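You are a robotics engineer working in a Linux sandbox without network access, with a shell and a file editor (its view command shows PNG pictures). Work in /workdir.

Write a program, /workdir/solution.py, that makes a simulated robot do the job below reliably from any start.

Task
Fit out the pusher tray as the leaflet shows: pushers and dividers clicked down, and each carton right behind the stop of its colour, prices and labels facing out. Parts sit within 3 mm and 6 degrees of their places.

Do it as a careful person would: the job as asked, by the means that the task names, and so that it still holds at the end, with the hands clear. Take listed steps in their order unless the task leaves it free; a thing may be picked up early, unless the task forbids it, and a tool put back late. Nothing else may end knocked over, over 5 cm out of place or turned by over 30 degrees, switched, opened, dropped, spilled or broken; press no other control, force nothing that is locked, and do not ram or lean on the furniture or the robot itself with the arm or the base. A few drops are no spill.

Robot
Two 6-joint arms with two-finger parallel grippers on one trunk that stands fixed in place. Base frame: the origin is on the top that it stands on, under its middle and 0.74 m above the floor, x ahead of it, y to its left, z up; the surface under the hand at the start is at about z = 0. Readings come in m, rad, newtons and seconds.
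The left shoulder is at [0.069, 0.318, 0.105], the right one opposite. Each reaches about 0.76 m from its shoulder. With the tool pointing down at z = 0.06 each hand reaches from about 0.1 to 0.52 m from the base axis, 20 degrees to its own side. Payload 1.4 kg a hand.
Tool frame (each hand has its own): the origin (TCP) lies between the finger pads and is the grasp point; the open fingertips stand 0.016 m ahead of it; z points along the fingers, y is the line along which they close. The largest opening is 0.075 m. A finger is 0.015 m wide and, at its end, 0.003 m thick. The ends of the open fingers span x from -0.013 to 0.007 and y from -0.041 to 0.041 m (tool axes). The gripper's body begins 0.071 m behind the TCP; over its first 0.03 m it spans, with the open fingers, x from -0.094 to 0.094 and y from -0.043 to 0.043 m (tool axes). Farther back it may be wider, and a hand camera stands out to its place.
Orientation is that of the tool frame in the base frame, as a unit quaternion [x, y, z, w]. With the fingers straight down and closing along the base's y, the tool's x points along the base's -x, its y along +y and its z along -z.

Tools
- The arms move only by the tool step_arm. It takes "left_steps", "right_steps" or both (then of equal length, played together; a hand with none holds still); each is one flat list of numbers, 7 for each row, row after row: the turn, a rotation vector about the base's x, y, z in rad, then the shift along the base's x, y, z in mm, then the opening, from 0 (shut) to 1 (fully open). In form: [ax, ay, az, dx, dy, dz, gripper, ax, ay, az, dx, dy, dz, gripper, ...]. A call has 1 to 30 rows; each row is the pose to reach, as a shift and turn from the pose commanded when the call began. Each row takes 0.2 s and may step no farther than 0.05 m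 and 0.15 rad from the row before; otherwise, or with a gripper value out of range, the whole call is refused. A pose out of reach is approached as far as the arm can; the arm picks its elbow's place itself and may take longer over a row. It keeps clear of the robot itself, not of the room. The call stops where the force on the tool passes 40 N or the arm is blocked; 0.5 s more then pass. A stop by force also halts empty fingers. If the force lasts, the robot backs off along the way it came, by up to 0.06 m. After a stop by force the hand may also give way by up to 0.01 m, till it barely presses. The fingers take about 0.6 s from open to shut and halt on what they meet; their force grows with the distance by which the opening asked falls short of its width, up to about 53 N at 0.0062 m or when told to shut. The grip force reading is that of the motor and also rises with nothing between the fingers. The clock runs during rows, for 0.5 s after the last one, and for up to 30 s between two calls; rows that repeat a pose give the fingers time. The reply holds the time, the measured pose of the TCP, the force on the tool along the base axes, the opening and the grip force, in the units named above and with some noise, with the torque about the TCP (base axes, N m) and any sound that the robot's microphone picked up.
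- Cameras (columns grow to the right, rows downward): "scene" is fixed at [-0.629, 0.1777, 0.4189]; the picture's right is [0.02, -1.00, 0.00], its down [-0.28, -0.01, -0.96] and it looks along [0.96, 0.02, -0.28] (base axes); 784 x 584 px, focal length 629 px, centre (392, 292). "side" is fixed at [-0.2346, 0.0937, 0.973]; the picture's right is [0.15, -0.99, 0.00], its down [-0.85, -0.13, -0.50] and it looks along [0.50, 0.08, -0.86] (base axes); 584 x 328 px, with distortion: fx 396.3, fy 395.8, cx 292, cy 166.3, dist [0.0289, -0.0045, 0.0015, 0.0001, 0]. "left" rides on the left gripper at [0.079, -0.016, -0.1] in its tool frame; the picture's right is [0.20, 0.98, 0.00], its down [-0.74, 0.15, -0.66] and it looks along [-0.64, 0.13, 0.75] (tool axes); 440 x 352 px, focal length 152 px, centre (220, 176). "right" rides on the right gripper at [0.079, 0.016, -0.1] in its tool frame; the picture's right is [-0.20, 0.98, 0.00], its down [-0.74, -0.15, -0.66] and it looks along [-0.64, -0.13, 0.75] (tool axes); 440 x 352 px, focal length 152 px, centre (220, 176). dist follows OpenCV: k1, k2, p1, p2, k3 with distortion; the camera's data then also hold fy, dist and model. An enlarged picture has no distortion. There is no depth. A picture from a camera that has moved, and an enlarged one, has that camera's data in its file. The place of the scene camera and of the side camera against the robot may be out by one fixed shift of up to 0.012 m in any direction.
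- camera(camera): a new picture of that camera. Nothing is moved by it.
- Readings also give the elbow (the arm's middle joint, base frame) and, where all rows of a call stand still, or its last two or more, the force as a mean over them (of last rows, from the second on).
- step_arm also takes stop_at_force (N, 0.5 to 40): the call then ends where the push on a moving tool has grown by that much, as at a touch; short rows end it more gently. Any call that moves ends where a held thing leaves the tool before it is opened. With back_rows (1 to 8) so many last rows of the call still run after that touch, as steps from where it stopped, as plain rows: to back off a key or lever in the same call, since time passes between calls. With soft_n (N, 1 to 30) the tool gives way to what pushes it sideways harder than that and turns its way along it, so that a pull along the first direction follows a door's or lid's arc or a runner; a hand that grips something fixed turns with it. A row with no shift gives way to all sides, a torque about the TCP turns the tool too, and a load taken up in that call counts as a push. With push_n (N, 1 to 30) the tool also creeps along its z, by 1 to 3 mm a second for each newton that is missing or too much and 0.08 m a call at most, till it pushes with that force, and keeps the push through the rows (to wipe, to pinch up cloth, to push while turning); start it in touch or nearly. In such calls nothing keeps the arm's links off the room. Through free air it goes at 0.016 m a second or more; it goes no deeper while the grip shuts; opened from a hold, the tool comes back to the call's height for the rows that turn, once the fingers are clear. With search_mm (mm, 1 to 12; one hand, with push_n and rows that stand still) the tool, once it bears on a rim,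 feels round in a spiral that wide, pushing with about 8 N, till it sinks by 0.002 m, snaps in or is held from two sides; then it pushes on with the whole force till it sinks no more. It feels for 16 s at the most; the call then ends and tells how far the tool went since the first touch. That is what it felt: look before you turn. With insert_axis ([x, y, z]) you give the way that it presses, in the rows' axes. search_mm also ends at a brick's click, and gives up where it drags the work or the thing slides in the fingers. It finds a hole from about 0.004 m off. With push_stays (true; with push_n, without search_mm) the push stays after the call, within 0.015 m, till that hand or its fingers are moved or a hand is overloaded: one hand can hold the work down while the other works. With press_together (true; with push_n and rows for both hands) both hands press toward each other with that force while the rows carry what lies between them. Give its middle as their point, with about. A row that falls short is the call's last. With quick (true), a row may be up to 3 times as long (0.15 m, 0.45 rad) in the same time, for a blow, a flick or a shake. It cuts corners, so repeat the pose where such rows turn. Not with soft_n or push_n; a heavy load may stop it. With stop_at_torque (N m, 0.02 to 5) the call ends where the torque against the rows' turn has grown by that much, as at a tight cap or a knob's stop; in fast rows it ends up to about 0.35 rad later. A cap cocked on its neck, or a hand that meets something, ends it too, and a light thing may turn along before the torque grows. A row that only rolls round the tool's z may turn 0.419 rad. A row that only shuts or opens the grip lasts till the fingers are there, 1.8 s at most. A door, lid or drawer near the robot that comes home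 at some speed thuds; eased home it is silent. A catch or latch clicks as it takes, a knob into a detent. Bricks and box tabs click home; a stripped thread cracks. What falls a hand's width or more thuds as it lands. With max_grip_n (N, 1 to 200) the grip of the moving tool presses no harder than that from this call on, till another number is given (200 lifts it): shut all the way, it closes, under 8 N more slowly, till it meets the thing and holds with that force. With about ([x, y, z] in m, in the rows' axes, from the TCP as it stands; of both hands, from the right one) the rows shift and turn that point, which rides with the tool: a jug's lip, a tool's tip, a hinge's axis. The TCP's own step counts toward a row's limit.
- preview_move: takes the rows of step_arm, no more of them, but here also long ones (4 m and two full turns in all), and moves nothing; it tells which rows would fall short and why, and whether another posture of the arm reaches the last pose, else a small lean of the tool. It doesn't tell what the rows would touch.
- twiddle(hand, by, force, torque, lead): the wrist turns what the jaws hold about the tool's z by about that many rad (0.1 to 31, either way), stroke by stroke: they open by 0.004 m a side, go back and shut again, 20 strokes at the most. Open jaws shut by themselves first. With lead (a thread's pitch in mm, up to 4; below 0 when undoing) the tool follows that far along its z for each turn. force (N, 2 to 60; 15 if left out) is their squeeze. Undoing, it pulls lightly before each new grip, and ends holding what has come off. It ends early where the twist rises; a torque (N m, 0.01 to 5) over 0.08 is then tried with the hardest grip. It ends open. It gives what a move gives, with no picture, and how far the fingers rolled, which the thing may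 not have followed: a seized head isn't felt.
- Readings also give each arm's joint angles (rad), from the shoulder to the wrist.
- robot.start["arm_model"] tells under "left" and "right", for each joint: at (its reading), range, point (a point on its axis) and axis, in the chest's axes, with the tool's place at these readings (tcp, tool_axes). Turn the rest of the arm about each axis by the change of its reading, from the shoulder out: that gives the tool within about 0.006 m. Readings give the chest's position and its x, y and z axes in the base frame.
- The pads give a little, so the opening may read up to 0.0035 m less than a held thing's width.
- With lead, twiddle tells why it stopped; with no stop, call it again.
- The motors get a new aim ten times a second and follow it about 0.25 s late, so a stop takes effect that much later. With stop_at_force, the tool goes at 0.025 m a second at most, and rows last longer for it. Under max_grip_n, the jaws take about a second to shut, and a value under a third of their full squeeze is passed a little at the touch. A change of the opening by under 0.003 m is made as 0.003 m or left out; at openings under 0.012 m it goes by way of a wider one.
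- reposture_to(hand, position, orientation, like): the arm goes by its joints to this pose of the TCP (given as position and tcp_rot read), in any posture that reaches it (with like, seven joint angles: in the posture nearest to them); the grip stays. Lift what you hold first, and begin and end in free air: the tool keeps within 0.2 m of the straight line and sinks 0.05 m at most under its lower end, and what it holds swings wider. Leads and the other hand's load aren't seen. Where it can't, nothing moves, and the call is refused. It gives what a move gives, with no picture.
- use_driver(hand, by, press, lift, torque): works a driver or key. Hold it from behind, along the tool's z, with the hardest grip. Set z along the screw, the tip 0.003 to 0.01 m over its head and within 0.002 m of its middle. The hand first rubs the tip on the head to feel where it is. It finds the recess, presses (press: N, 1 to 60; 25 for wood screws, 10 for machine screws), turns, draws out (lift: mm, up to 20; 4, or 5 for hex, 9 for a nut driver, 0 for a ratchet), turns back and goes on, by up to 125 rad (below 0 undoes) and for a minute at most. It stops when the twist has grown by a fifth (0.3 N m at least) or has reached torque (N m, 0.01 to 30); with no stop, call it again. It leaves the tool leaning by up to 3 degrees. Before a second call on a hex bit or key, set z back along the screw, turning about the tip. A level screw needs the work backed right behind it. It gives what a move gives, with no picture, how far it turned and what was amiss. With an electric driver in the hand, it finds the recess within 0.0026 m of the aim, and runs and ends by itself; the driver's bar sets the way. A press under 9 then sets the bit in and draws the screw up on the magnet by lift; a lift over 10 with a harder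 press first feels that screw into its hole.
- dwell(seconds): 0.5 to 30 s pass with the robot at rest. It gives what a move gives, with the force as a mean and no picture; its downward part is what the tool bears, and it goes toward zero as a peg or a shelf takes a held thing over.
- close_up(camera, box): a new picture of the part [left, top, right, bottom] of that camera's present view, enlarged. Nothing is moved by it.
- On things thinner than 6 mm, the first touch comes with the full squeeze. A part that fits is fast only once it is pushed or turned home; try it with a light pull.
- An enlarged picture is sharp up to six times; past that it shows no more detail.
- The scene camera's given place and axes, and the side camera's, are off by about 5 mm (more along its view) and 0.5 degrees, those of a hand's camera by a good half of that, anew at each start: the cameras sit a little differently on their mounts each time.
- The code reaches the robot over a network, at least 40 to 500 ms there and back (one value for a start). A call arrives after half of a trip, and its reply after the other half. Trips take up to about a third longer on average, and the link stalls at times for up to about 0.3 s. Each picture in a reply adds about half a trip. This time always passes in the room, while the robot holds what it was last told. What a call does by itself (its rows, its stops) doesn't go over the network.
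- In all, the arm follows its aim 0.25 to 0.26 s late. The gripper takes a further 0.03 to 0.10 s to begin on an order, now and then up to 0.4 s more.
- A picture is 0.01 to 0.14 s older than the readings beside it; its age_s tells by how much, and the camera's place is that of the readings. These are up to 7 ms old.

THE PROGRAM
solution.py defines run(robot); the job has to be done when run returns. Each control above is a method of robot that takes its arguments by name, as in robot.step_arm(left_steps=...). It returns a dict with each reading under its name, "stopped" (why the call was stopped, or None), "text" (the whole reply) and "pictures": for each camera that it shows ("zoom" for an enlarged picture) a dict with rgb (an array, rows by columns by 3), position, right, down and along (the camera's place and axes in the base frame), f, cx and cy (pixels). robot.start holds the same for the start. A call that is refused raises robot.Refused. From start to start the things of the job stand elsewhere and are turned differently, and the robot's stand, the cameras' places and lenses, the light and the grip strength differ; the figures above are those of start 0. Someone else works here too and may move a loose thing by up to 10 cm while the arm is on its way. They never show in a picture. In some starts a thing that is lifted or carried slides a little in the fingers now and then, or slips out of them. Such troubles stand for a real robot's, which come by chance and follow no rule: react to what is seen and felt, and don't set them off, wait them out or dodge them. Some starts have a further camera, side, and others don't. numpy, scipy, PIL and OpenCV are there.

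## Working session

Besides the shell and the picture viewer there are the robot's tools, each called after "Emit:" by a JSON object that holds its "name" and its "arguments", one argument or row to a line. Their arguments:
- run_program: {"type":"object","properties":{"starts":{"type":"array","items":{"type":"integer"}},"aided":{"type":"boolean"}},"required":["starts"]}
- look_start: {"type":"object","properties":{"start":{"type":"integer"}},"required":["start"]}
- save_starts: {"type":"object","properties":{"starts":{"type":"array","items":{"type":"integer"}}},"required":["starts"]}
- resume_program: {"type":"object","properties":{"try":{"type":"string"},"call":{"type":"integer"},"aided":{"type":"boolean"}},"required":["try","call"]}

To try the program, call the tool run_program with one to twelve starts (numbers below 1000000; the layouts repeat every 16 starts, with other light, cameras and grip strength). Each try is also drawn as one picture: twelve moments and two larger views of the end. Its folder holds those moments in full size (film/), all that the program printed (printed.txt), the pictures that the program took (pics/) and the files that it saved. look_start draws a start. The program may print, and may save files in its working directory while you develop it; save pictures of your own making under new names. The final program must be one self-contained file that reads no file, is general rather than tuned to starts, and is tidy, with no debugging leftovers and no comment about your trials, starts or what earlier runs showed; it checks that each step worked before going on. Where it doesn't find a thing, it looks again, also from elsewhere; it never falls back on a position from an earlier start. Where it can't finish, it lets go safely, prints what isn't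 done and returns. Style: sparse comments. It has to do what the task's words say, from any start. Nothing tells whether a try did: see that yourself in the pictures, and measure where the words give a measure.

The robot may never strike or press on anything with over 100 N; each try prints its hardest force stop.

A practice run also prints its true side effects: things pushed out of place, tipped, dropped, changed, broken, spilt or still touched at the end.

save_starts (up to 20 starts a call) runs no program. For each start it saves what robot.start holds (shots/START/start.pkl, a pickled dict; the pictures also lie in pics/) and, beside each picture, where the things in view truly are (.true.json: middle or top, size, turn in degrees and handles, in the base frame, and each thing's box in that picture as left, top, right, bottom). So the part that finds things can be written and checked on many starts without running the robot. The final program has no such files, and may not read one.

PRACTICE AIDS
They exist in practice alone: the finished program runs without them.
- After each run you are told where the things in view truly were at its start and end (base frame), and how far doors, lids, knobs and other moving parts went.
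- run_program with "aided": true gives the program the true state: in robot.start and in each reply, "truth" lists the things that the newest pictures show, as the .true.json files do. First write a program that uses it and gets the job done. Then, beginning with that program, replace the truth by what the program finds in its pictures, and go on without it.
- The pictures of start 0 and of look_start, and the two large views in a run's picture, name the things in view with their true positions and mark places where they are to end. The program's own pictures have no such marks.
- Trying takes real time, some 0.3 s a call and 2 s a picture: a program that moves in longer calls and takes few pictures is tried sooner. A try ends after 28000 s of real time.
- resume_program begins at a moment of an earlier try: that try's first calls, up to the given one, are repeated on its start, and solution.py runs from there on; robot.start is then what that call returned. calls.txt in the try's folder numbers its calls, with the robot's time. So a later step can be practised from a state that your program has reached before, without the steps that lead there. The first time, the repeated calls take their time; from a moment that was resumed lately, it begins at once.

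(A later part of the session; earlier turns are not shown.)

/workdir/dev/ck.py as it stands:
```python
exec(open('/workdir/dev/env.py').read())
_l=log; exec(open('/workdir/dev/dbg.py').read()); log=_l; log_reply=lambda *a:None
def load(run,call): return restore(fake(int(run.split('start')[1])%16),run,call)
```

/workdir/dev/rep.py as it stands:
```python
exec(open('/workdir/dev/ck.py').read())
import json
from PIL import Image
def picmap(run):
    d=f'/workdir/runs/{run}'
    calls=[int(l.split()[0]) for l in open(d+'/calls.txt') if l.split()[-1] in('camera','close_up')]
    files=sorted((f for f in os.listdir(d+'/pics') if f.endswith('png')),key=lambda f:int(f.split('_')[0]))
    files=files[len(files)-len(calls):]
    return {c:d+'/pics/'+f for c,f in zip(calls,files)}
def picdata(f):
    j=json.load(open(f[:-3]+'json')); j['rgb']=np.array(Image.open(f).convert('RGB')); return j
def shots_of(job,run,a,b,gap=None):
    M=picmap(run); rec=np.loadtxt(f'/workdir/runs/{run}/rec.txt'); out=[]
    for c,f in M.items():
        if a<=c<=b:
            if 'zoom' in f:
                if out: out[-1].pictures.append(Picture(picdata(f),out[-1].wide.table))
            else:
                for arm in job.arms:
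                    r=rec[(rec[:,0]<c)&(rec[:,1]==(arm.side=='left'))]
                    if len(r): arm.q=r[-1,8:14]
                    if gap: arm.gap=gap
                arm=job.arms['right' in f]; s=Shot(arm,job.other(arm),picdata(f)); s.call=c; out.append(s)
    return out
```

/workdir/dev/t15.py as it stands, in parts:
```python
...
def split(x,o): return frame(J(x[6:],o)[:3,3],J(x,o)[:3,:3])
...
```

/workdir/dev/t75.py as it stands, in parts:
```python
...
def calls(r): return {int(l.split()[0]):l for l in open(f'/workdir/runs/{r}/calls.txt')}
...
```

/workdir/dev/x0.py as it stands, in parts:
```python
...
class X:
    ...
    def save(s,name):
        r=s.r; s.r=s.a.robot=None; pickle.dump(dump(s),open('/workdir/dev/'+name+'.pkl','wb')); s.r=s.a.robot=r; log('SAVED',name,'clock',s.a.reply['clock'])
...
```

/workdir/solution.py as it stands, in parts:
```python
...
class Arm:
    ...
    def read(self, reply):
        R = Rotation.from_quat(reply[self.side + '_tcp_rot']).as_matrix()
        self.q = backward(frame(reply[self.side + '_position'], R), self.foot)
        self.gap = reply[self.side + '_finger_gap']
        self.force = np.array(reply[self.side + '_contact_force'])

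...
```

Emit:
{"name": "run_program", "arguments": {
  "starts": [2000,2001,2003,2005,2007,2008,2010,2011,2013,2014],
  "aided": false
}}

```text
start 2000: the program ran to its end; ended at 1875 s after 876 calls; force stops 0; side effects: none; picture: runs/036_start2000/film.png
truly, at the start (base frame, m): shelf tray middle [0.368, 0.171, 0.013], turned -138.0 degrees; red lane stop middle [0.373, 0.401, 0.034], turned -116.0 degrees; hot spice carton middle [0.167, 0.055, 0.048], turned -142.0 degrees; green lane stop middle [0.44, 0.542, 0.034], turned -116.0 degrees; stew spice carton middle [0.187, 0.228, 0.048], turned -158.0 degrees; blue lane stop middle [0.406, 0.471, 0.034], turned -116.0 degrees; fish spice carton middle [0.065, 0.117, 0.048], turned -157.0 degrees; pusher track middle [0.256, -0.171, 0.017], turned -144.0 degrees; pusher track middle [0.275, -0.059, 0.017], turned -128.0 degrees; pusher track middle [0.299, 0.027, 0.017], turned 43.0 degrees; shelf divider middle [0.548, 0.233, 0.026], turned -145.0 degrees; shelf divider middle [0.579, 0.287, 0.026], turned -131.0 degrees; shelf divider middle [0.586, 0.341, 0.026], turned -137.0 degrees; shelf divider middle [0.661, 0.371, 0.026], turned -149.0 degrees; pusher paddle middle [0.28, -0.204, 0.033], slid to 0.0002 (shut 0.0, open 0.114); pusher paddle middle [0.308, -0.084, 0.033], slid to 0.0002 (shut 0.0, open 0.114)
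truly, at the end (base frame, m): shelf tray middle [0.368, 0.171, 0.013], turned -138.0 degrees; red lane stop middle [0.358, 0.278, 0.034], turned -138.0 degrees; hot spice carton middle [0.369, 0.265, 0.07], turned -138.0 degrees; green lane stop middle [0.316, 0.24, 0.034], turned -138.0 degrees; stew spice carton middle [0.328, 0.227, 0.07], turned -139.0 degrees; blue lane stop middle [0.269, 0.197, 0.034], turned -138.0 degrees; fish spice carton middle [0.281, 0.185, 0.07], turned -139.0 degrees; pusher track middle [0.377, 0.173, 0.029], turned -138.0 degrees; pusher track middle [0.33, 0.13, 0.029], turned -138.0 degrees; pusher track middle [0.419, 0.211, 0.029], turned -138.0 degrees; shelf divider middle [0.304, 0.107, 0.038], turned -138.0 degrees; shelf divider middle [0.355, 0.153, 0.038], turned -138.0 degrees; shelf divider middle [0.399, 0.193, 0.038], turned -138.0 degrees; shelf divider middle [0.438, 0.228, 0.038], turned -138.0 degrees; stop holder middle [0.408, 0.47, 0.012], turned -115.0 degrees; pusher paddle middle [0.405, 0.143, 0.045], slid to 0.0002 (shut 0.0, open 0.114)
truly, parts that move: pusher paddle slides from 0 (shut) to 114 (open) mm: 0.2 at the start, 0.2 to 0.2 on the way, 0.2 at the end
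All parts are fitted.

start 2001: the program ran to its end; ended at 2410 s after 896 calls; force stops 0; side effects: none; picture: runs/036_start2001/film.png
truly, at the start (base frame, m): shelf tray middle [0.293, 0.296, 0.013], turned -96.0 degrees; red lane stop middle [0.244, 0.515, 0.034], turned -95.0 degrees; hot spice carton middle [0.156, -0.062, 0.048], turned -83.0 degrees; green lane stop middle [0.258, 0.67, 0.034], turned -95.0 degrees; stew spice carton middle [0.189, 0.134, 0.048], turned -72.0 degrees; blue lane stop middle [0.251, 0.593, 0.034], turned -95.0 degrees; fish spice carton middle [0.107, 0.142, 0.048], turned -149.0 degrees; pusher track middle [0.48, 0.287, 0.017], turned 156.0 degrees; pusher track middle [0.358, 0.105, 0.017], turned -102.0 degrees; pusher track middle [0.513, -0.063, 0.017], turned -175.0 degrees; shelf divider middle [0.409, 0.444, 0.026], turned -91.0 degrees; shelf divider middle [0.424, 0.507, 0.026], turned -81.0 degrees; shelf divider middle [0.487, 0.562, 0.026], turned -85.0 degrees; shelf divider middle [0.508, 0.613, 0.026], turned -84.0 degrees; stop holder middle [0.251, 0.593, 0.012], turned -95.0 degrees; pusher paddle middle [0.517, -0.104, 0.033], slid to 0.0002 (shut 0.0, open 0.114)
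truly, at the end (base frame, m): shelf tray middle [0.293, 0.296, 0.013], turned -96.0 degrees; red lane stop middle [0.213, 0.37, 0.034], turned -96.0 degrees; hot spice carton middle [0.232, 0.368, 0.07], turned -97.0 degrees; green lane stop middle [0.208, 0.314, 0.034], turned -97.0 degrees; stew spice carton middle [0.225, 0.313, 0.07], turned -97.0 degrees; blue lane stop middle [0.2, 0.25, 0.034], turned -96.0 degrees; fish spice carton middle [0.217, 0.248, 0.07], turned -96.0 degrees; pusher track middle [0.303, 0.36, 0.029], turned -96.0 degrees; pusher track middle [0.297, 0.304, 0.029], turned -96.0 degrees; pusher track middle [0.291, 0.24, 0.029], turned -96.0 degrees; shelf divider middle [0.306, 0.385, 0.038], turned -96.0 degrees; shelf divider middle [0.301, 0.334, 0.038], turned -96.0 degrees; shelf divider middle [0.294, 0.274, 0.038], turned -96.0 degrees; shelf divider middle [0.287, 0.206, 0.038], turned -96.0 degrees
truly, parts that move: pusher paddle slides from 0 (shut) to 114 (open) mm: 0.2 at the start, 0.2 to 0.2 on the way, 0.2 at the end
Trying again: something is in the way of the right hand.
All parts are fitted.

start 2003: the program ran to its end; ended at 2289 s after 929 calls; force stops 0; side effects: none; picture: runs/036_start2003/film.png
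truly, at the start (base frame, m): shelf tray middle [0.383, 0.105, 0.013], turned -132.0 degrees; red lane stop middle [0.388, 0.372, 0.034], turned -155.0 degrees; hot spice carton middle [0.079, -0.127, 0.048], turned -107.0 degrees; green lane stop middle [0.529, 0.439, 0.034], turned -155.0 degrees; stew spice carton middle [0.187, 0.146, 0.048], turned -110.0 degrees; blue lane stop middle [0.458, 0.405, 0.034], turned -155.0 degrees; fish spice carton middle [0.089, 0.106, 0.048], turned -164.0 degrees; pusher track middle [0.516, 0.018, 0.017], turned 120.0 degrees; pusher track middle [0.143, -0.071, 0.017], turned -137.0 degrees; pusher track middle [0.293, -0.263, 0.017], turned -115.0 degrees; shelf divider middle [0.544, 0.163, 0.026], turned -135.0 degrees; shelf divider middle [0.56, 0.21, 0.005], turned 43.0 degrees; shelf divider middle [0.656, 0.19, 0.026], turned -136.0 degrees; shelf divider middle [0.661, 0.313, 0.026], turned -146.0 degrees; pusher paddle middle [0.33, -0.28, 0.033], slid to 0.0002 (shut 0.0, open 0.114); stop holder middle [0.458, 0.405, 0.012], turned -155.0 degrees
truly, at the end (base frame, m): shelf tray middle [0.383, 0.105, 0.013], turned -132.0 degrees; red lane stop middle [0.361, 0.211, 0.034], turned -132.0 degrees; hot spice carton middle [0.373, 0.198, 0.07], turned -131.0 degrees; green lane stop middle [0.324, 0.169, 0.034], turned -132.0 degrees; stew spice carton middle [0.336, 0.155, 0.07], turned -132.0 degrees; blue lane stop middle [0.281, 0.121, 0.034], turned -132.0 degrees; fish spice carton middle [0.293, 0.107, 0.07], turned -133.0 degrees; pusher track middle [0.391, 0.109, 0.029], turned -132.0 degrees; pusher track middle [0.349, 0.061, 0.029], turned -132.0 degrees; pusher track middle [0.429, 0.15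, 0.029], turned -132.0 degrees; shelf divider middle [0.326, 0.035, 0.038], turned -132.0 degrees; shelf divider middle [0.446, 0.17, 0.038], turned 48.0 degrees; shelf divider middle [0.371, 0.086, 0.038], turned -132.0 degrees; shelf divider middle [0.411, 0.131, 0.038], turned -132.0 degrees; stop holder middle [0.457, 0.405, 0.012], turned -154.0 degrees
truly, parts that move: pusher paddle slides from 0 (shut) to 114 (open) mm: 0.2 at the start, 0.2 to 0.2 on the way, 0.2 at the end
All parts are fitted.

start 2005: the program ran to its end; ended at 1958 s after 839 calls; force stops 0; side effects: none; picture: runs/036_start2005/film.png
truly, at the start (base frame, m): shelf tray middle [0.242, 0.254, 0.013], turned -97.0 degrees; red lane stop middle [0.216, 0.446, 0.034], turned -74.0 degrees; hot spice carton middle [0.222, 0.025, 0.048], turned -60.0 degrees; green lane stop middle [0.173, 0.596, 0.034], turned -74.0 degrees; stew spice carton middle [0.083, 0.163, 0.048], turned -20.0 degrees; blue lane stop middle [0.195, 0.521, 0.034], turned -74.0 degrees; fish spice carton middle [0.111, 0.009, 0.048], turned -94.0 degrees; pusher track middle [0.388, 0.082, 0.017], turned -78.0 degrees; pusher track middle [0.359, 0.015, 0.017], turned -90.0 degrees; pusher track middle [0.207, -0.13, 0.017], turned 145.0 degrees; shelf divider middle [0.37, 0.4, 0.026], turned -90.0 degrees; shelf divider middle [0.368, 0.445, 0.026], turned -88.0 degrees; shelf divider middle [0.378, 0.492, 0.026], turned -87.0 degrees; shelf divider middle [0.479, 0.541, 0.026], turned -89.0 degrees; stop holder middle [0.195, 0.521, 0.012], turned -74.0 degrees; pusher paddle middle [0.183, -0.164, 0.033], slid to 0.0002 (shut 0.0, open 0.114)
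truly, at the end (base frame, m): shelf tray middle [0.307, 0.259, 0.013], turned -99.0 degrees; red lane stop middle [0.232, 0.336, 0.034], turned -99.0 degrees; hot spice carton middle [0.248, 0.333, 0.07], turned -99.0 degrees; green lane stop middle [0.222, 0.281, 0.034], turned -99.0 degrees; stew spice carton middle [0.242, 0.279, 0.07], turned -100.0 degrees; blue lane stop middle [0.211, 0.217, 0.034], turned -99.0 degrees; fish spice carton middle [0.23, 0.215, 0.07], turned -100.0 degrees; pusher track middle [0.302, 0.203, 0.029], turned -99.0 degrees; pusher track middle [0.321, 0.321, 0.029], turned -99.0 degrees; pusher track middle [0.312, 0.266, 0.029], turned -99.0 degrees; shelf divider middle [0.307, 0.236, 0.038], turned -100.0 degrees; shelf divider middle [0.317, 0.295, 0.038], turned -99.0 degrees; shelf divider middle [0.325, 0.347, 0.038], turned -99.0 degrees; shelf divider middle [0.296, 0.169, 0.038], turned -99.0 degrees; stop holder middle [0.194, 0.52, 0.012], turned -74.0 degrees
truly, parts that move: pusher paddle slides from 0 (shut) to 114 (open) mm: 0.2 at the start, 0.2 to 0.2 on the way, 0.2 at the end
Trying again: the left hand did not get hold of the tray.
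Trying again: the tray was not where it had been.
All parts are fitted.

start 2007: the program ran to its end; ended at 2351 s after 1073 calls; force stops 0; side effects: none; picture: runs/036_start2007/film.png
truly, at the start (base frame, m): shelf tray middle [0.342, 0.104, 0.013], turned -93.0 degrees; red lane stop middle [0.18, 0.291, 0.034], turned -104.0 degrees; hot spice carton middle [0.239, -0.256, 0.048], turned -114.0 degrees; green lane stop middle [0.217, 0.442, 0.034], turned -104.0 degrees; stew spice carton middle [0.158, 0.014, 0.048], turned -125.0 degrees; blue lane stop middle [0.198, 0.366, 0.034], turned -104.0 degrees; fish spice carton middle [0.227, -0.147, 0.048], turned 7.0 degrees; pusher track middle [0.441, -0.056, 0.017], turned -83.0 degrees; pusher track middle [0.427, -0.143, 0.017], turned -80.0 degrees; pusher track middle [0.36, -0.262, 0.017], turned -50.0 degrees; shelf divider middle [0.363, 0.258, 0.026], turned -89.0 degrees; shelf divider middle [0.39, 0.312, 0.026], turned -91.0 degrees; shelf divider middle [0.479, 0.358, 0.026], turned -84.0 degrees; shelf divider middle [0.409, 0.436, 0.026], turned -77.0 degrees; pusher paddle middle [0.391, -0.236, 0.033], slid to 0.0002 (shut 0.0, open 0.114); pusher paddle middle [0.467, -0.135, 0.033], slid to 0.0002 (shut 0.0, open 0.114)
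truly, at the end (base frame, m): shelf tray middle [0.341, 0.105, 0.013], turned -92.0 degrees; red lane stop middle [0.256, 0.172, 0.034], turned -92.0 degrees; hot spice carton middle [0.273, 0.172, 0.07], turned -92.0 degrees; green lane stop middle [0.255, 0.116, 0.034], turned -92.0 degrees; stew spice carton middle [0.273, 0.114, 0.07], turned -90.0 degrees; blue lane stop middle [0.252, 0.053, 0.034], turned -92.0 degrees; fish spice carton middle [0.27, 0.052, 0.07], turned -93.0 degrees; pusher track middle [0.345, 0.113, 0.029], turned -92.0 degrees; pusher track middle [0.343, 0.049, 0.029], turned -92.0 degrees; pusher track middle [0.347, 0.169, 0.029], turned -92.0 degrees; shelf divider middle [0.348, 0.195, 0.038], turned -92.0 degrees; shelf divider middle [0.346, 0.143, 0.038], turned -92.0 degrees; shelf divider middle [0.344, 0.083, 0.038], turned -92.0 degrees; shelf divider middle [0.342, 0.015, 0.038], turned -92.0 degrees; stop holder middle [0.201, 0.366, 0.012], turned -105.0 degrees; pusher paddle middle [0.388, 0.168, 0.045], slid to 0.0002 (shut 0.0, open 0.114)
truly, parts that move: pusher paddle slides from 0 (shut) to 114 (open) mm: 0.2 at the start, 0.2 to 0.2 on the way, 0.2 at the end
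Trying again: the tray was not where it had been.
Trying again: the red carton does not sit right.
All parts are fitted.

start 2008: the program ran to its end; ended at 2860 s after 1188 calls; force stops 0; side effects: none; picture: runs/036_start2008/film.png
truly, at the start (base frame, m): shelf tray middle [0.273, 0.305, 0.013], turned -90.0 degrees; red lane stop middle [0.197, 0.5, 0.034], turned -59.0 degrees; hot spice carton middle [0.123, -0.055, 0.048], turned -116.0 degrees; green lane stop middle [0.116, 0.634, 0.034], turned -59.0 degrees; stew spice carton middle [0.208, 0.146, 0.048], turned 14.0 degrees; blue lane stop middle [0.157, 0.567, 0.034], turned -59.0 degrees; fish spice carton middle [0.129, 0.075, 0.048], turned -160.0 degrees; pusher track middle [0.359, 0.146, 0.017], turned -85.0 degrees; pusher track middle [0.305, 0.086, 0.017], turned -89.0 degrees; pusher track middle [0.499, -0.05, 0.017], turned 66.0 degrees; shelf divider middle [0.352, 0.451, 0.026], turned -90.0 degrees; shelf divider middle [0.36, 0.507, 0.026], turned -93.0 degrees; shelf divider middle [0.349, 0.546, 0.026], turned -92.0 degrees; shelf divider middle [0.441, 0.618, 0.026], turned -82.0 degrees; stop holder middle [0.157, 0.567, 0.012], turned -59.0 degrees; pusher paddle middle [0.461, -0.033, 0.033], slid to 0.0002 (shut 0.0, open 0.114)
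truly, at the end (base frame, m): shelf tray middle [0.273, 0.305, 0.013], turned -90.0 degrees; red lane stop middle [0.186, 0.369, 0.034], turned -89.0 degrees; hot spice carton middle [0.204, 0.369, 0.07], turned -88.0 degrees; green lane stop middle [0.186, 0.313, 0.034], turned -89.0 degrees; stew spice carton middle [0.204, 0.313, 0.07], turned -89.0 degrees; blue lane stop middle [0.186, 0.249, 0.034], turned -90.0 degrees; fish spice carton middle [0.204, 0.248, 0.07], turned -90.0 degrees; pusher track middle [0.277, 0.249, 0.029], turned -89.0 degrees; pusher track middle [0.277, 0.313, 0.029], turned -90.0 degrees; pusher track middle [0.277, 0.369, 0.029], turned -90.0 degrees; shelf divider middle [0.278, 0.215, 0.038], turned -90.0 degrees; shelf divider middle [0.277, 0.343, 0.038], turned -90.0 degrees; shelf divider middle [0.277, 0.395, 0.038], turned -89.0 degrees; shelf divider middle [0.277, 0.283, 0.038], turned -90.0 degrees; stop holder middle [0.154, 0.565, 0.012], turned -58.0 degrees
truly, parts that move: pusher paddle slides from 0 (shut) to 114 (open) mm: 0.2 at the start, 0.2 to 0.2 on the way, 0.2 at the end
Trying again: the left arm stopped short (stopped in row 8 (left hand): the held thing left the tool; the commanded pose is now the measured one).
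Trying again: the left arm stopped short (stopped in row 5 (right hand): the arm was blocked; the commanded pose is now the measured one).
Trying again: the robot does not let its left arm go on.
Trying again: the robot does not let its left arm go on.
Trying again: the robot does not let its left arm go on.
Trying again: the robot does not let its left arm go on.
Trying again: the robot does not let its left arm go on.
All parts are fitted.

start 2010: the program ran to its end; ended at 2870 s after 1158 calls; force stops 0; side effects: none; picture: runs/036_start2010/film.png
truly, at the start (base frame, m): shelf tray middle [0.24, 0.121, 0.013], turned -137.0 degrees; red lane stop middle [0.352, 0.313, 0.034], turned -125.0 degrees; hot spice carton middle [-0.111, -0.014, 0.048], turned -123.0 degrees; green lane stop middle [0.441, 0.441, 0.034], turned -125.0 degrees; stew spice carton middle [0.029, 0.14, 0.048], turned 117.0 degrees; blue lane stop middle [0.396, 0.377, 0.034], turned -125.0 degrees; fish spice carton middle [0.01, -0.121, 0.048], turned -138.0 degrees; pusher track middle [0.136, -0.018, 0.017], turned 50.0 degrees; pusher track middle [-0.167, -0.114, 0.017], turned -110.0 degrees; pusher track middle [0.312, -0.018, 0.017], turned 140.0 degrees; shelf divider middle [0.359, 0.196, 0.026], turned -135.0 degrees; shelf divider middle [0.449, 0.211, 0.026], turned -134.0 degrees; shelf divider middle [0.474, 0.233, 0.026], turned -135.0 degrees; shelf divider middle [0.545, 0.305, 0.026], turned -150.0 degrees; stop holder middle [0.396, 0.377, 0.012], turned -125.0 degrees; pusher paddle middle [0.285, -0.049, 0.033], slid to 0.0002 (shut 0.0, open 0.114)
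truly, at the end (base frame, m): shelf tray middle [0.24, 0.121, 0.013], turned -137.0 degrees; red lane stop middle [0.227, 0.228, 0.034], turned -137.0 degrees; hot spice carton middle [0.238, 0.213, 0.07], turned -137.0 degrees; green lane stop middle [0.186, 0.189, 0.034], turned -137.0 degrees; stew spice carton middle [0.197, 0.176, 0.07], turned -137.0 degrees; blue lane stop middle [0.14, 0.145, 0.034], turned -137.0 degrees; fish spice carton middle [0.151, 0.132, 0.07], turned -137.0 degrees; pusher track middle [0.202, 0.079, 0.029], turned -136.0 degrees; pusher track middle [0.248, 0.123, 0.029], turned -136.0 degrees; pusher track middle [0.289, 0.162, 0.029], turned -136.0 degrees; shelf divider middle [0.308, 0.18, 0.038], turned -137.0 degrees; shelf divider middle [0.177, 0.056, 0.038], turned -136.0 degrees; shelf divider middle [0.227, 0.103, 0.038], turned -137.0 degrees; shelf divider middle [0.27, 0.144, 0.038], turned -136.0 degrees
truly, parts that move: pusher paddle slides from 0 (shut) to 114 (open) mm: 0.2 at the start, 0.2 to 0.2 on the way, 0.2 at the end
Trying again: the pusher does not sit right.
Trying again: the right arm stopped short (stopped in row 10 (right hand): the held thing left the tool; the commanded pose is now the measured one).
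Trying again: the left arm is at the end of its range.
All parts are fitted.

start 2011: the program ran to its end; ended at 1739 s after 794 calls; force stops 0; side effects: none; picture: runs/036_start2011/film.png
truly, at the start (base frame, m): shelf tray middle [0.391, 0.171, 0.013], turned -133.0 degrees; red lane stop middle [0.388, 0.409, 0.034], turned -133.0 degrees; hot spice carton middle [0.037, 0.105, 0.048], turned -160.0 degrees; green lane stop middle [0.495, 0.523, 0.034], turned -133.0 degrees; stew spice carton middle [0.165, 0.063, 0.048], turned 66.0 degrees; blue lane stop middle [0.442, 0.466, 0.034], turned -133.0 degrees; fish spice carton middle [0.111, 0.153, 0.048], turned -109.0 degrees; pusher track middle [0.301, 0.044, 0.017], turned -135.0 degrees; pusher track middle [0.262, -0.027, 0.017], turned -148.0 degrees; pusher track middle [0.142, -0.143, 0.017], turned -59.0 degrees; shelf divider middle [0.511, 0.285, 0.026], turned -132.0 degrees; shelf divider middle [0.567, 0.281, 0.026], turned -135.0 degrees; shelf divider middle [0.591, 0.326, 0.026], turned -142.0 degrees; shelf divider middle [0.658, 0.404, 0.026], turned -126.0 degrees; pusher paddle middle [0.284, -0.062, 0.033], slid to 0.0002 (shut 0.0, open 0.114); pusher paddle middle [0.177, -0.121, 0.033], slid to 0.0002 (shut 0.0, open 0.114)
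truly, at the end (base frame, m): shelf tray middle [0.391, 0.171, 0.013], turned -133.0 degrees; red lane stop middle [0.371, 0.277, 0.034], turned -133.0 degrees; hot spice carton middle [0.384, 0.263, 0.07], turned -133.0 degrees; green lane stop middle [0.334, 0.236, 0.034], turned -134.0 degrees; stew spice carton middle [0.346, 0.224, 0.07], turned -134.0 degrees; blue lane stop middle [0.289, 0.189, 0.034], turned -133.0 degrees; fish spice carton middle [0.302, 0.178, 0.07], turned -133.0 degrees; pusher track middle [0.356, 0.128, 0.029], turned -133.0 degrees; pusher track middle [0.4, 0.174, 0.029], turned -133.0 degrees; pusher track middle [0.438, 0.215, 0.029], turned -133.0 degrees; shelf divider middle [0.333, 0.103, 0.038], turned -133.0 degrees; shelf divider middle [0.379, 0.153, 0.038], turned -133.0 degrees; shelf divider middle [0.42, 0.196, 0.038], turned -133.0 degrees; shelf divider middle [0.456, 0.234, 0.038], turned -133.0 degrees; stop holder middle [0.439, 0.469, 0.012], turned -134.0 degrees; pusher paddle middle [0.43, 0.146, 0.045], slid to 0.0002 (shut 0.0, open 0.114)
truly, parts that move: pusher paddle slides from 0 (shut) to 114 (open) mm: 0.2 at the start, 0.2 to 0.2 on the way, 0.2 at the end
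All parts are fitted.

start 2013: the program ran to its end; ended at 2391 s after 1056 calls; force stops 0; side effects: none; picture: runs/036_start2013/film.png
truly, at the start (base frame, m): shelf tray middle [0.276, 0.3, 0.013], turned -95.0 degrees; red lane stop middle [0.134, 0.499, 0.034], turned -106.0 degrees; hot spice carton middle [0.093, 0.024, 0.048], turned -101.0 degrees; green lane stop middle [0.177, 0.649, 0.034], turned -106.0 degrees; stew spice carton middle [0.152, 0.123, 0.048], turned -16.0 degrees; blue lane stop middle [0.155, 0.574, 0.034], turned -106.0 degrees; fish spice carton middle [0.191, 0.045, 0.048], turned -82.0 degrees; pusher track middle [0.338, 0.139, 0.017], turned -84.0 degrees; pusher track middle [0.363, 0.07, 0.017], turned -96.0 degrees; pusher track middle [0.434, -0.101, 0.017], turned 144.0 degrees; shelf divider middle [0.367, 0.452, 0.026], turned -97.0 degrees; shelf divider middle [0.365, 0.506, 0.026], turned -88.0 degrees; shelf divider middle [0.325, 0.546, 0.026], turned -88.0 degrees; shelf divider middle [0.355, 0.615, 0.026], turned -76.0 degrees; pusher paddle middle [0.379, 0.144, 0.033], slid to 0.0002 (shut 0.0, open 0.114); pusher paddle middle [0.409, -0.134, 0.033], slid to 0.0002 (shut 0.0, open 0.114)
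truly, at the end (base frame, m): shelf tray middle [0.276, 0.3, 0.013], turned -94.0 degrees; red lane stop middle [0.195, 0.371, 0.034], turned -94.0 degrees; hot spice carton middle [0.212, 0.371, 0.07], turned -95.0 degrees; green lane stop middle [0.19, 0.314, 0.034], turned -95.0 degrees; stew spice carton middle [0.207, 0.313, 0.07], turned -95.0 degrees; blue lane stop middle [0.185, 0.251, 0.034], turned -94.0 degrees; fish spice carton middle [0.202, 0.248, 0.07], turned -94.0 degrees; pusher track middle [0.275, 0.243, 0.029], turned -94.0 degrees; pusher track middle [0.285, 0.363, 0.029], turned -94.0 degrees; pusher track middle [0.28, 0.307, 0.029], turned -94.0 degrees; shelf divider middle [0.273, 0.21, 0.038], turned -94.0 degrees; shelf divider middle [0.278, 0.277, 0.038], turned -94.0 degrees; shelf divider middle [0.287, 0.389, 0.038], turned -94.0 degrees; shelf divider middle [0.283, 0.337, 0.038], turned -95.0 degrees; stop holder middle [0.157, 0.574, 0.012], turned -106.0 degrees
truly, parts that move: pusher paddle slides from 0 (shut) to 114 (open) mm: 0.2 at the start, 0.2 to 0.3 on the way, 0.2 at the end
Trying again: the left hand did not get hold of the pusher.
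Trying again: the pusher is not where it was.
All parts are fitted.

start 2014: the program ran to its end; ended at 2829 s after 1131 calls; force stops 0; side effects: none; picture: runs/036_start2014/film.png
truly, at the start (base frame, m): shelf tray middle [0.444, 0.207, 0.013], turned -139.0 degrees; red lane stop middle [0.396, 0.375, 0.034], turned -130.0 degrees; hot spice carton middle [0.06, 0.076, 0.048], turned -131.0 degrees; green lane stop middle [0.497, 0.494, 0.034], turned -130.0 degrees; stew spice carton middle [0.282, 0.143, 0.048], turned -117.0 degrees; blue lane stop middle [0.446, 0.435, 0.034], turned -130.0 degrees; fish spice carton middle [0.233, 0.03, 0.048], turned -123.0 degrees; pusher track middle [0.376, 0.048, 0.017], turned 54.0 degrees; pusher track middle [0.344, -0.04, 0.017], turned -127.0 degrees; pusher track middle [0.231, -0.187, 0.017], turned -95.0 degrees; shelf divider middle [0.618, 0.239, 0.026], turned -132.0 degrees; shelf divider middle [0.642, 0.279, 0.026], turned -136.0 degrees; shelf divider middle [0.619, 0.367, 0.026], turned -133.0 degrees; shelf divider middle [0.767, 0.327, 0.026], turned -104.0 degrees; stop holder middle [0.446, 0.435, 0.012], turned -130.0 degrees; pusher paddle middle [0.272, -0.19, 0.033], slid to 0.0002 (shut 0.0, open 0.114)
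truly, at the end (base frame, m): shelf tray middle [0.444, 0.207, 0.013], turned -139.0 degrees; red lane stop middle [0.436, 0.314, 0.034], turned -139.0 degrees; hot spice carton middle [0.448, 0.3, 0.07], turned -140.0 degrees; green lane stop middle [0.393, 0.277, 0.034], turned -138.0 degrees; stew spice carton middle [0.405, 0.264, 0.07], turned -137.0 degrees; blue lane stop middle [0.345, 0.235, 0.034], turned -140.0 degrees; fish spice carton middle [0.356, 0.221, 0.07], turned -139.0 degrees; pusher track middle [0.495, 0.246, 0.029], turned -139.0 degrees; pusher track middle [0.453, 0.209, 0.029], turned -139.0 degrees; pusher track middle [0.405, 0.167, 0.029], turned -139.0 degrees; shelf divider middle [0.379, 0.145, 0.038], turned -139.0 degrees; shelf divider middle [0.476, 0.229, 0.038], turned -139.0 degrees; shelf divider middle [0.43, 0.189, 0.038], turned -139.0 degrees; shelf divider middle [0.515, 0.263, 0.038], turned -139.0 degrees; stop holder middle [0.447, 0.434, 0.012], turned -131.0 degrees; pusher paddle middle [0.432, 0.136, 0.045], slid to 0.0002 (shut 0.0, open 0.114)
truly, parts that move: pusher paddle slides from 0 (shut) to 114 (open) mm: 0.2 at the start, 0.2 to 0.2 on the way, 0.2 at the end
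Trying again: the red carton does not go in.
All parts are fitted.
```

```bash
cd /workdir; cmp solution.py final_036.py && cmp solution.py runs/036_start2000/solution.py && echo same; python3 - <<'EOF'
import numpy as np
# tray, stops rgb, cartons rgb, pushers, dividers (mm) as reported at the end of run 036
D={
2000:((368,171,-138),[(358,278),(316,240),(269,197)],[(369,265),(328,227),(281,185)],[(377,173),(330,130),(419,211)],[(304,107),(355,153),(399,193),(438,228)]),
2001:((293,296,-96),[(213,370),(208,314),(200,250)],[(232,368),(225,313),(217,248)],[(303,360),(297,304),(291,240)],[(306,385),(301,334),(294,274),(287,206)]),
2003:((383,105,-132),[(361,211),(324,169),(281,121)],[(373,198),(336,155),(293,107)],[(391,109),(349,61),(429,150)],[(326,35),(446,170),(371,86),(411,131)]),
2005:((307,259,-99),[(232,336),(222,281),(211,217)],[(248,333),(242,279),(230,215)],[(302,203),(321,321),(312,266)],[(307,236),(317,295),(325,347),(296,169)]),
2007:((341,105,-92),[(256,172),(255,116),(252,53)],[(273,172),(273,114),(270,52)],[(345,113),(343,49),(347,169)],[(348,195),(346,143),(344,83),(342,15)]),
2008:((273,305,-90),[(186,369),(186,313),(186,249)],[(204,369),(204,313),(204,248)],[(277,249),(277,313),(277,369)],[(278,215),(277,343),(277,395),(277,283)]),
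2010:((240,121,-137),[(227,228),(186,189),(140,145)],[(238,213),(197,176),(151,132)],[(202,79),(248,123),(289,162)],[(308,180),(177,56),(227,103),(270,144)]),
2011:((391,171,-133),[(371,277),(334,236),(289,189)],[(384,263),(346,224),(302,178)],[(356,128),(400,174),(438,215)],[(333,103),(379,153),(420,196),(456,234)]),
2013:((276,300,-94),[(195,371),(190,314),(185,251)],[(212,371),(207,313),(202,248)],[(275,243),(285,363),(280,307)],[(273,210),(278,277),(287,389),(283,337)]),
2014:((444,207,-139),[(436,314),(393,277),(345,235)],[(448,300),(405,264),(356,221)],[(495,246),(453,209),(405,167)],[(379,145),(476,229),(430,189),(515,263)])}
w=np.cumsum([0,52.3,60.3,68.3]); w-=w[-1]/2; l=(w[1:]+w[:-1])/2
for s,(t,S,C,P,V) in D.items():
    best=None
    for a in np.radians(t[2]+np.linspace(-.5,.5,21)):
        R=np.array([[np.cos(a),-np.sin(a)],[np.sin(a),np.cos(a)]]); f=lambda X:(np.array(X)-t[:2])@R+(0,-4)
        p,v=(X[np.argsort(X[:,0])] for X in (f(P),f(V)))
        E=[f(S)-np.c_[l,[-90.7]*3],f(C)-np.c_[l,[-73]*3],p-np.c_[l,[0]*3],v-np.c_[w,[0]*4]]
        c=(np.vstack(E[2:])**2).sum()
        if best is None or c<best[0]: best=c,E
    print(s,'worst mm: stop %.1f carton %.1f pusher %.1f divider %.1f'%tuple(np.linalg.norm(e,axis=1).max() for e in best[1]))
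EOF
python3 - <<'EOF'
exec(open('/workdir/dev/rep.py').read())
from PIL import ImageDraw
run='036_start2005'; M=picmap(run)
C=[l.split() for l in open(f'/workdir/runs/{run}/calls.txt')]
T={int(l[0]):float(l[1]) for l in C}
sel=[(c,f) for c,f in M.items() if 150<T[c]<420 and 'zoom' not in f][-24:]
W,H=330,264; im=Image.new('RGB',(W*6,H*4))
for k,(c,f) in enumerate(sel):
    t=Image.open(f).convert('RGB').resize((W,H)); ImageDraw.Draw(t).text((2,2),f'{c} {T[c]:.0f} {f[-9:]}',fill=(255,255,0)); im.paste(t,(k%6*W,k//6*H))
im.save('/workdir/v2.png')
EOF
```

```text
same
2000 worst mm: stop 1.1 carton 1.2 pusher 1.1 divider 0.8
2001 worst mm: stop 1.4 carton 1.9 pusher 0.9 divider 0.8
2003 worst mm: stop 0.5 carton 2.1 pusher 0.8 divider 0.4
2005 worst mm: stop 1.4 carton 2.1 pusher 0.9 divider 1.0
2007 worst mm: stop 1.5 carton 1.5 pusher 0.4 divider 0.5
2008 worst mm: stop 0.8 carton 0.5 pusher 0.4 divider 0.8
2010 worst mm: stop 0.5 carton 2.6 pusher 0.8 divider 0.6
2011 worst mm: stop 0.9 carton 2.3 pusher 1.0 divider 1.2
2013 worst mm: stop 0.8 carton 1.5 pusher 0.9 divider 0.9
2014 worst mm: stop 0.8 carton 1.5 pusher 0.8 divider 0.7
```

View /workdir/runs/036_start2005/film.png

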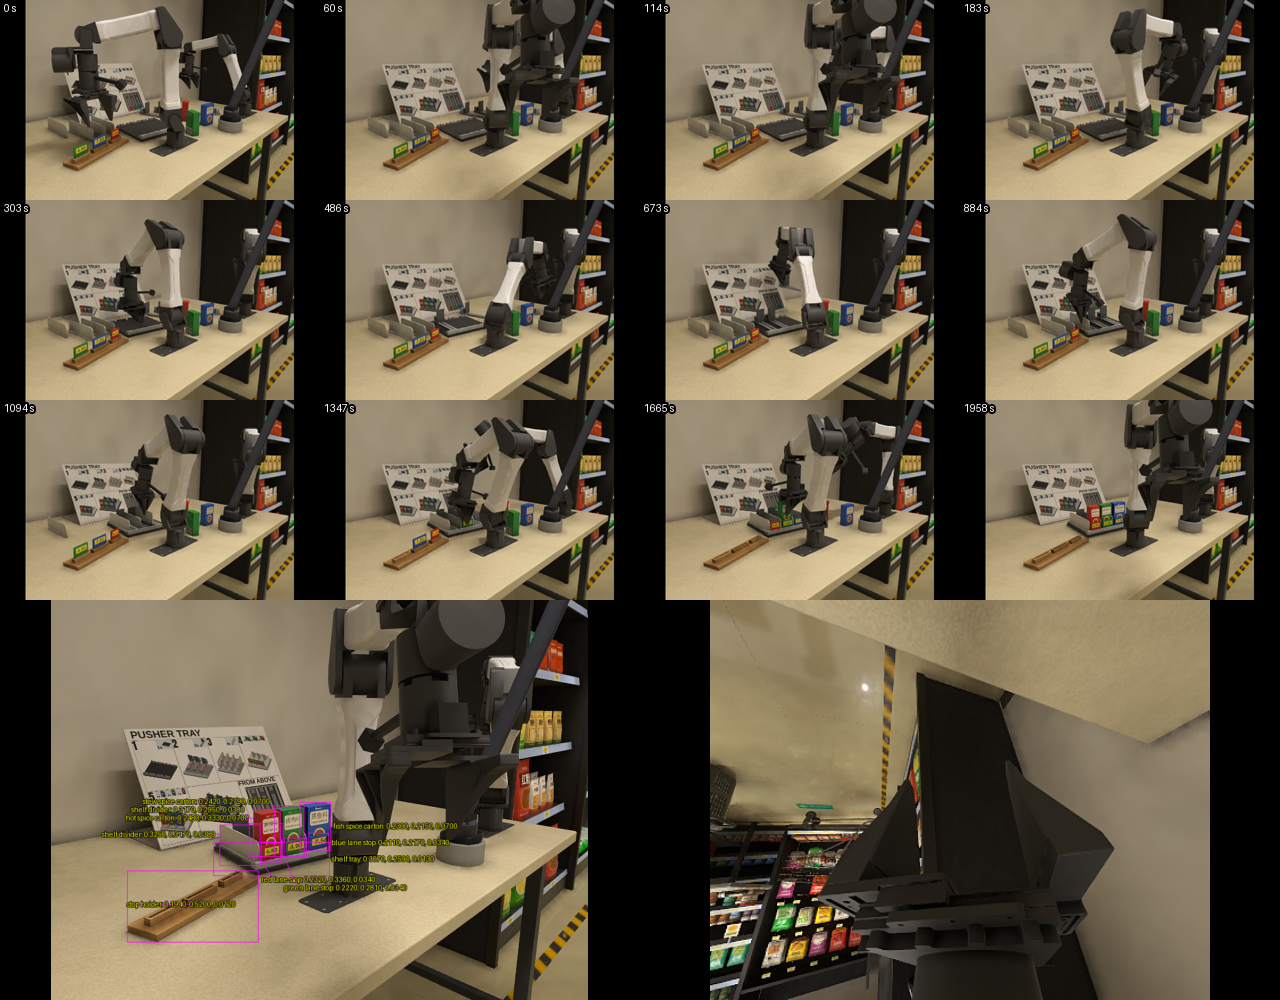

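View /workdir/runs/036_start2008/film.png

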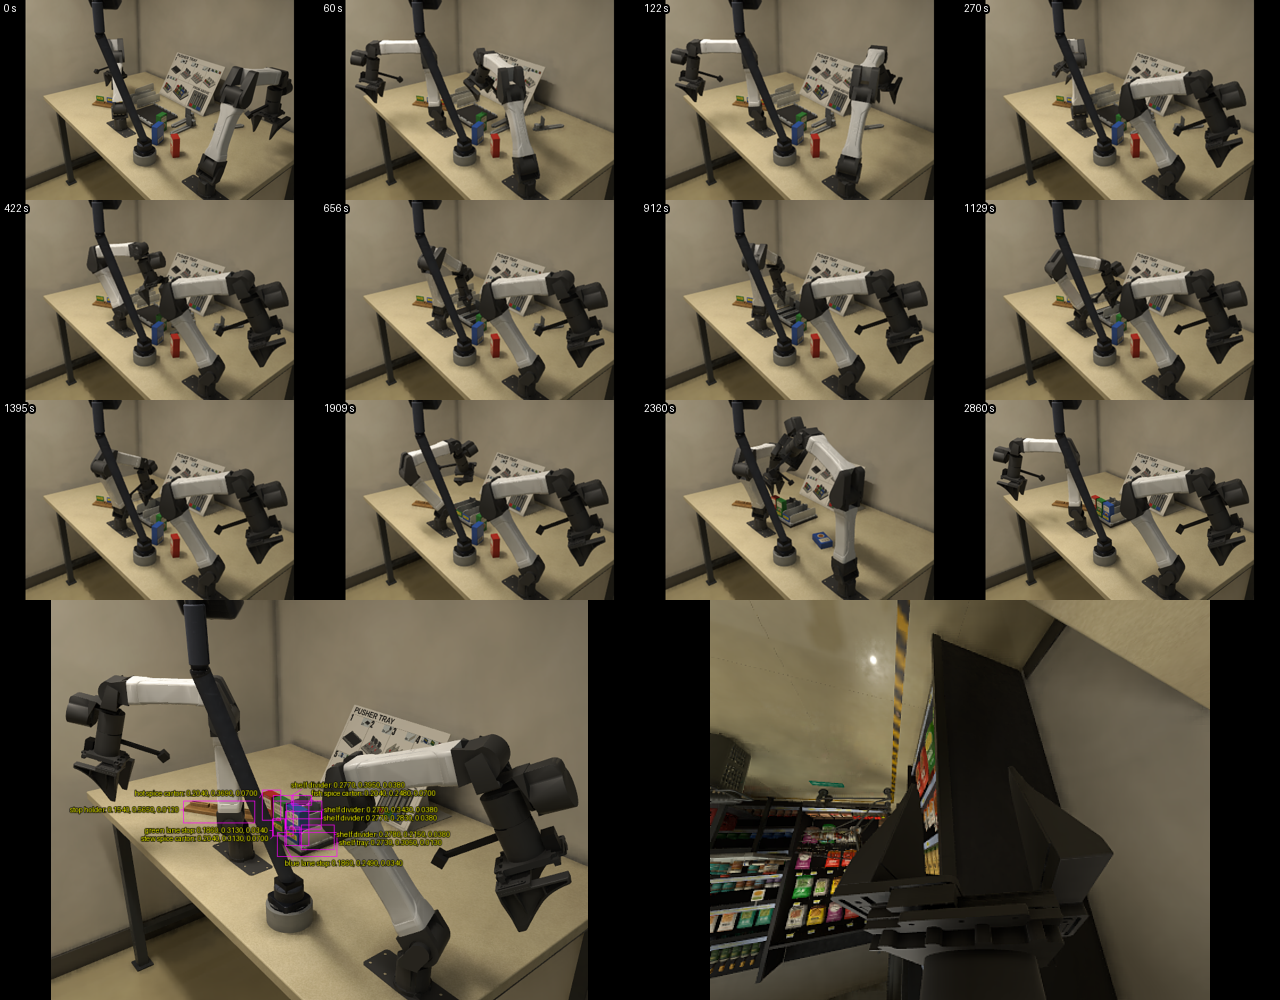

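```bash
cd /workdir; timeout 100 python3 - <<'EOF'
exec(open('/workdir/dev/rep.py').read())
from PIL import ImageDraw
def sheet(items,name,W,H,n):
    im=Image.new('RGB',(W*n,H*-(-len(items)//n)))
    for k,(label,f) in enumerate(items):
        t=Image.open(f).convert('RGB').resize((W,H)); ImageDraw.Draw(t).text((2,2),label,fill=(255,255,0)); im.paste(t,(k%n*W,k//n*H))
    im.save(name)
def times(run): return {int(l.split()[0]):float(l.split()[1]) for l in open(f'/workdir/runs/{run}/calls.txt')}
items=[]
for s in (2000,2001,2003,2005,2007,2008,2010,2011,2013,2014):
    M=picmap(f'036_start{s}'); items+=[(f'{s} {c}',f) for c,f in M.items() if 'zoom' in f][-2:]
sheet(items,'/workdir/v.png',400,320,5)
run='036_start2005'; M=picmap(run); T=times(run)
items=[(f'2005 {c} {T[c]:.0f} {f[-9:]}',f) for c,f in M.items() if 215<T[c]<400 and 'zoom' not in f][:18]
run='036_start2008'; M=picmap(run); T=times(run)
items+=[(f'2008 {c} {T[c]:.0f} {f[-9:]}',f) for c,f in M.items() if 2330<T[c]<2760 and 'zoom' not in f][-18:]
sheet(items,'/workdir/v2.png',330,264,6)
print([l.strip() for l in open('/workdir/runs/036_start2005/calls.txt') if 215<float(l.split()[1])<380])
EOF
```

```text
['124 216.4 s step_arm', '125 216.7 s camera', '126 217.1 s close_up', '127 217.5 s close_up', '128 222.6 s step_arm', '129 222.9 s camera', '130 223.3 s close_up', '131 223.7 s close_up', '132 229.2 s step_arm', '133 229.5 s camera', '134 229.9 s close_up', '135 230.3 s close_up', '136 235.1 s step_arm', '137 235.3 s camera', '138 235.7 s close_up', '139 236.1 s close_up', '140 243.1 s step_arm', '141 249.8 s step_arm', '142 251.4 s step_arm', '143 251.7 s camera', '144 252.1 s close_up', '145 252.5 s close_up', '146 272.4 s step_arm', '147 272.7 s camera', '148 273.1 s close_up', '149 279.0 s step_arm', '150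 279.3 s camera', '151 279.7 s close_up', '152 287.5 s step_arm', '153 289.9 s step_arm', '154 290.1 s camera', '155 290.6 s close_up', '156 297.0 s step_arm', '157 302.8 s step_arm', '158 308.6 s step_arm', '159 310.5 s step_arm', '160 312.3 s step_arm', '161 314.0 s step_arm', '162 318.0 s step_arm', '163 324.8 s step_arm', '164 327.2 s step_arm', '165 327.5 s camera', '166 327.9 s close_up', '167 330.4 s step_arm', '168 333.6 s step_arm', '169 333.8 s camera', '170 334.2 s close_up', '171 334.6 s close_up', '172 339.4 s step_arm', '173 339.6 s camera', '174 340.1 s close_up', '175 340.4 s close_up', '176 346.8 s step_arm', '177 347.0 s camera', '178 347.4 s close_up', '179 347.8 s close_up', '180 354.1 s step_arm', '181 356.8 s step_arm', '182 357.1 s camera', '183 357.5 s close_up', '184 363.9 s step_arm', '185 369.7 s step_arm', '186 375.5 s step_arm', '187 377.2 s step_arm']
```

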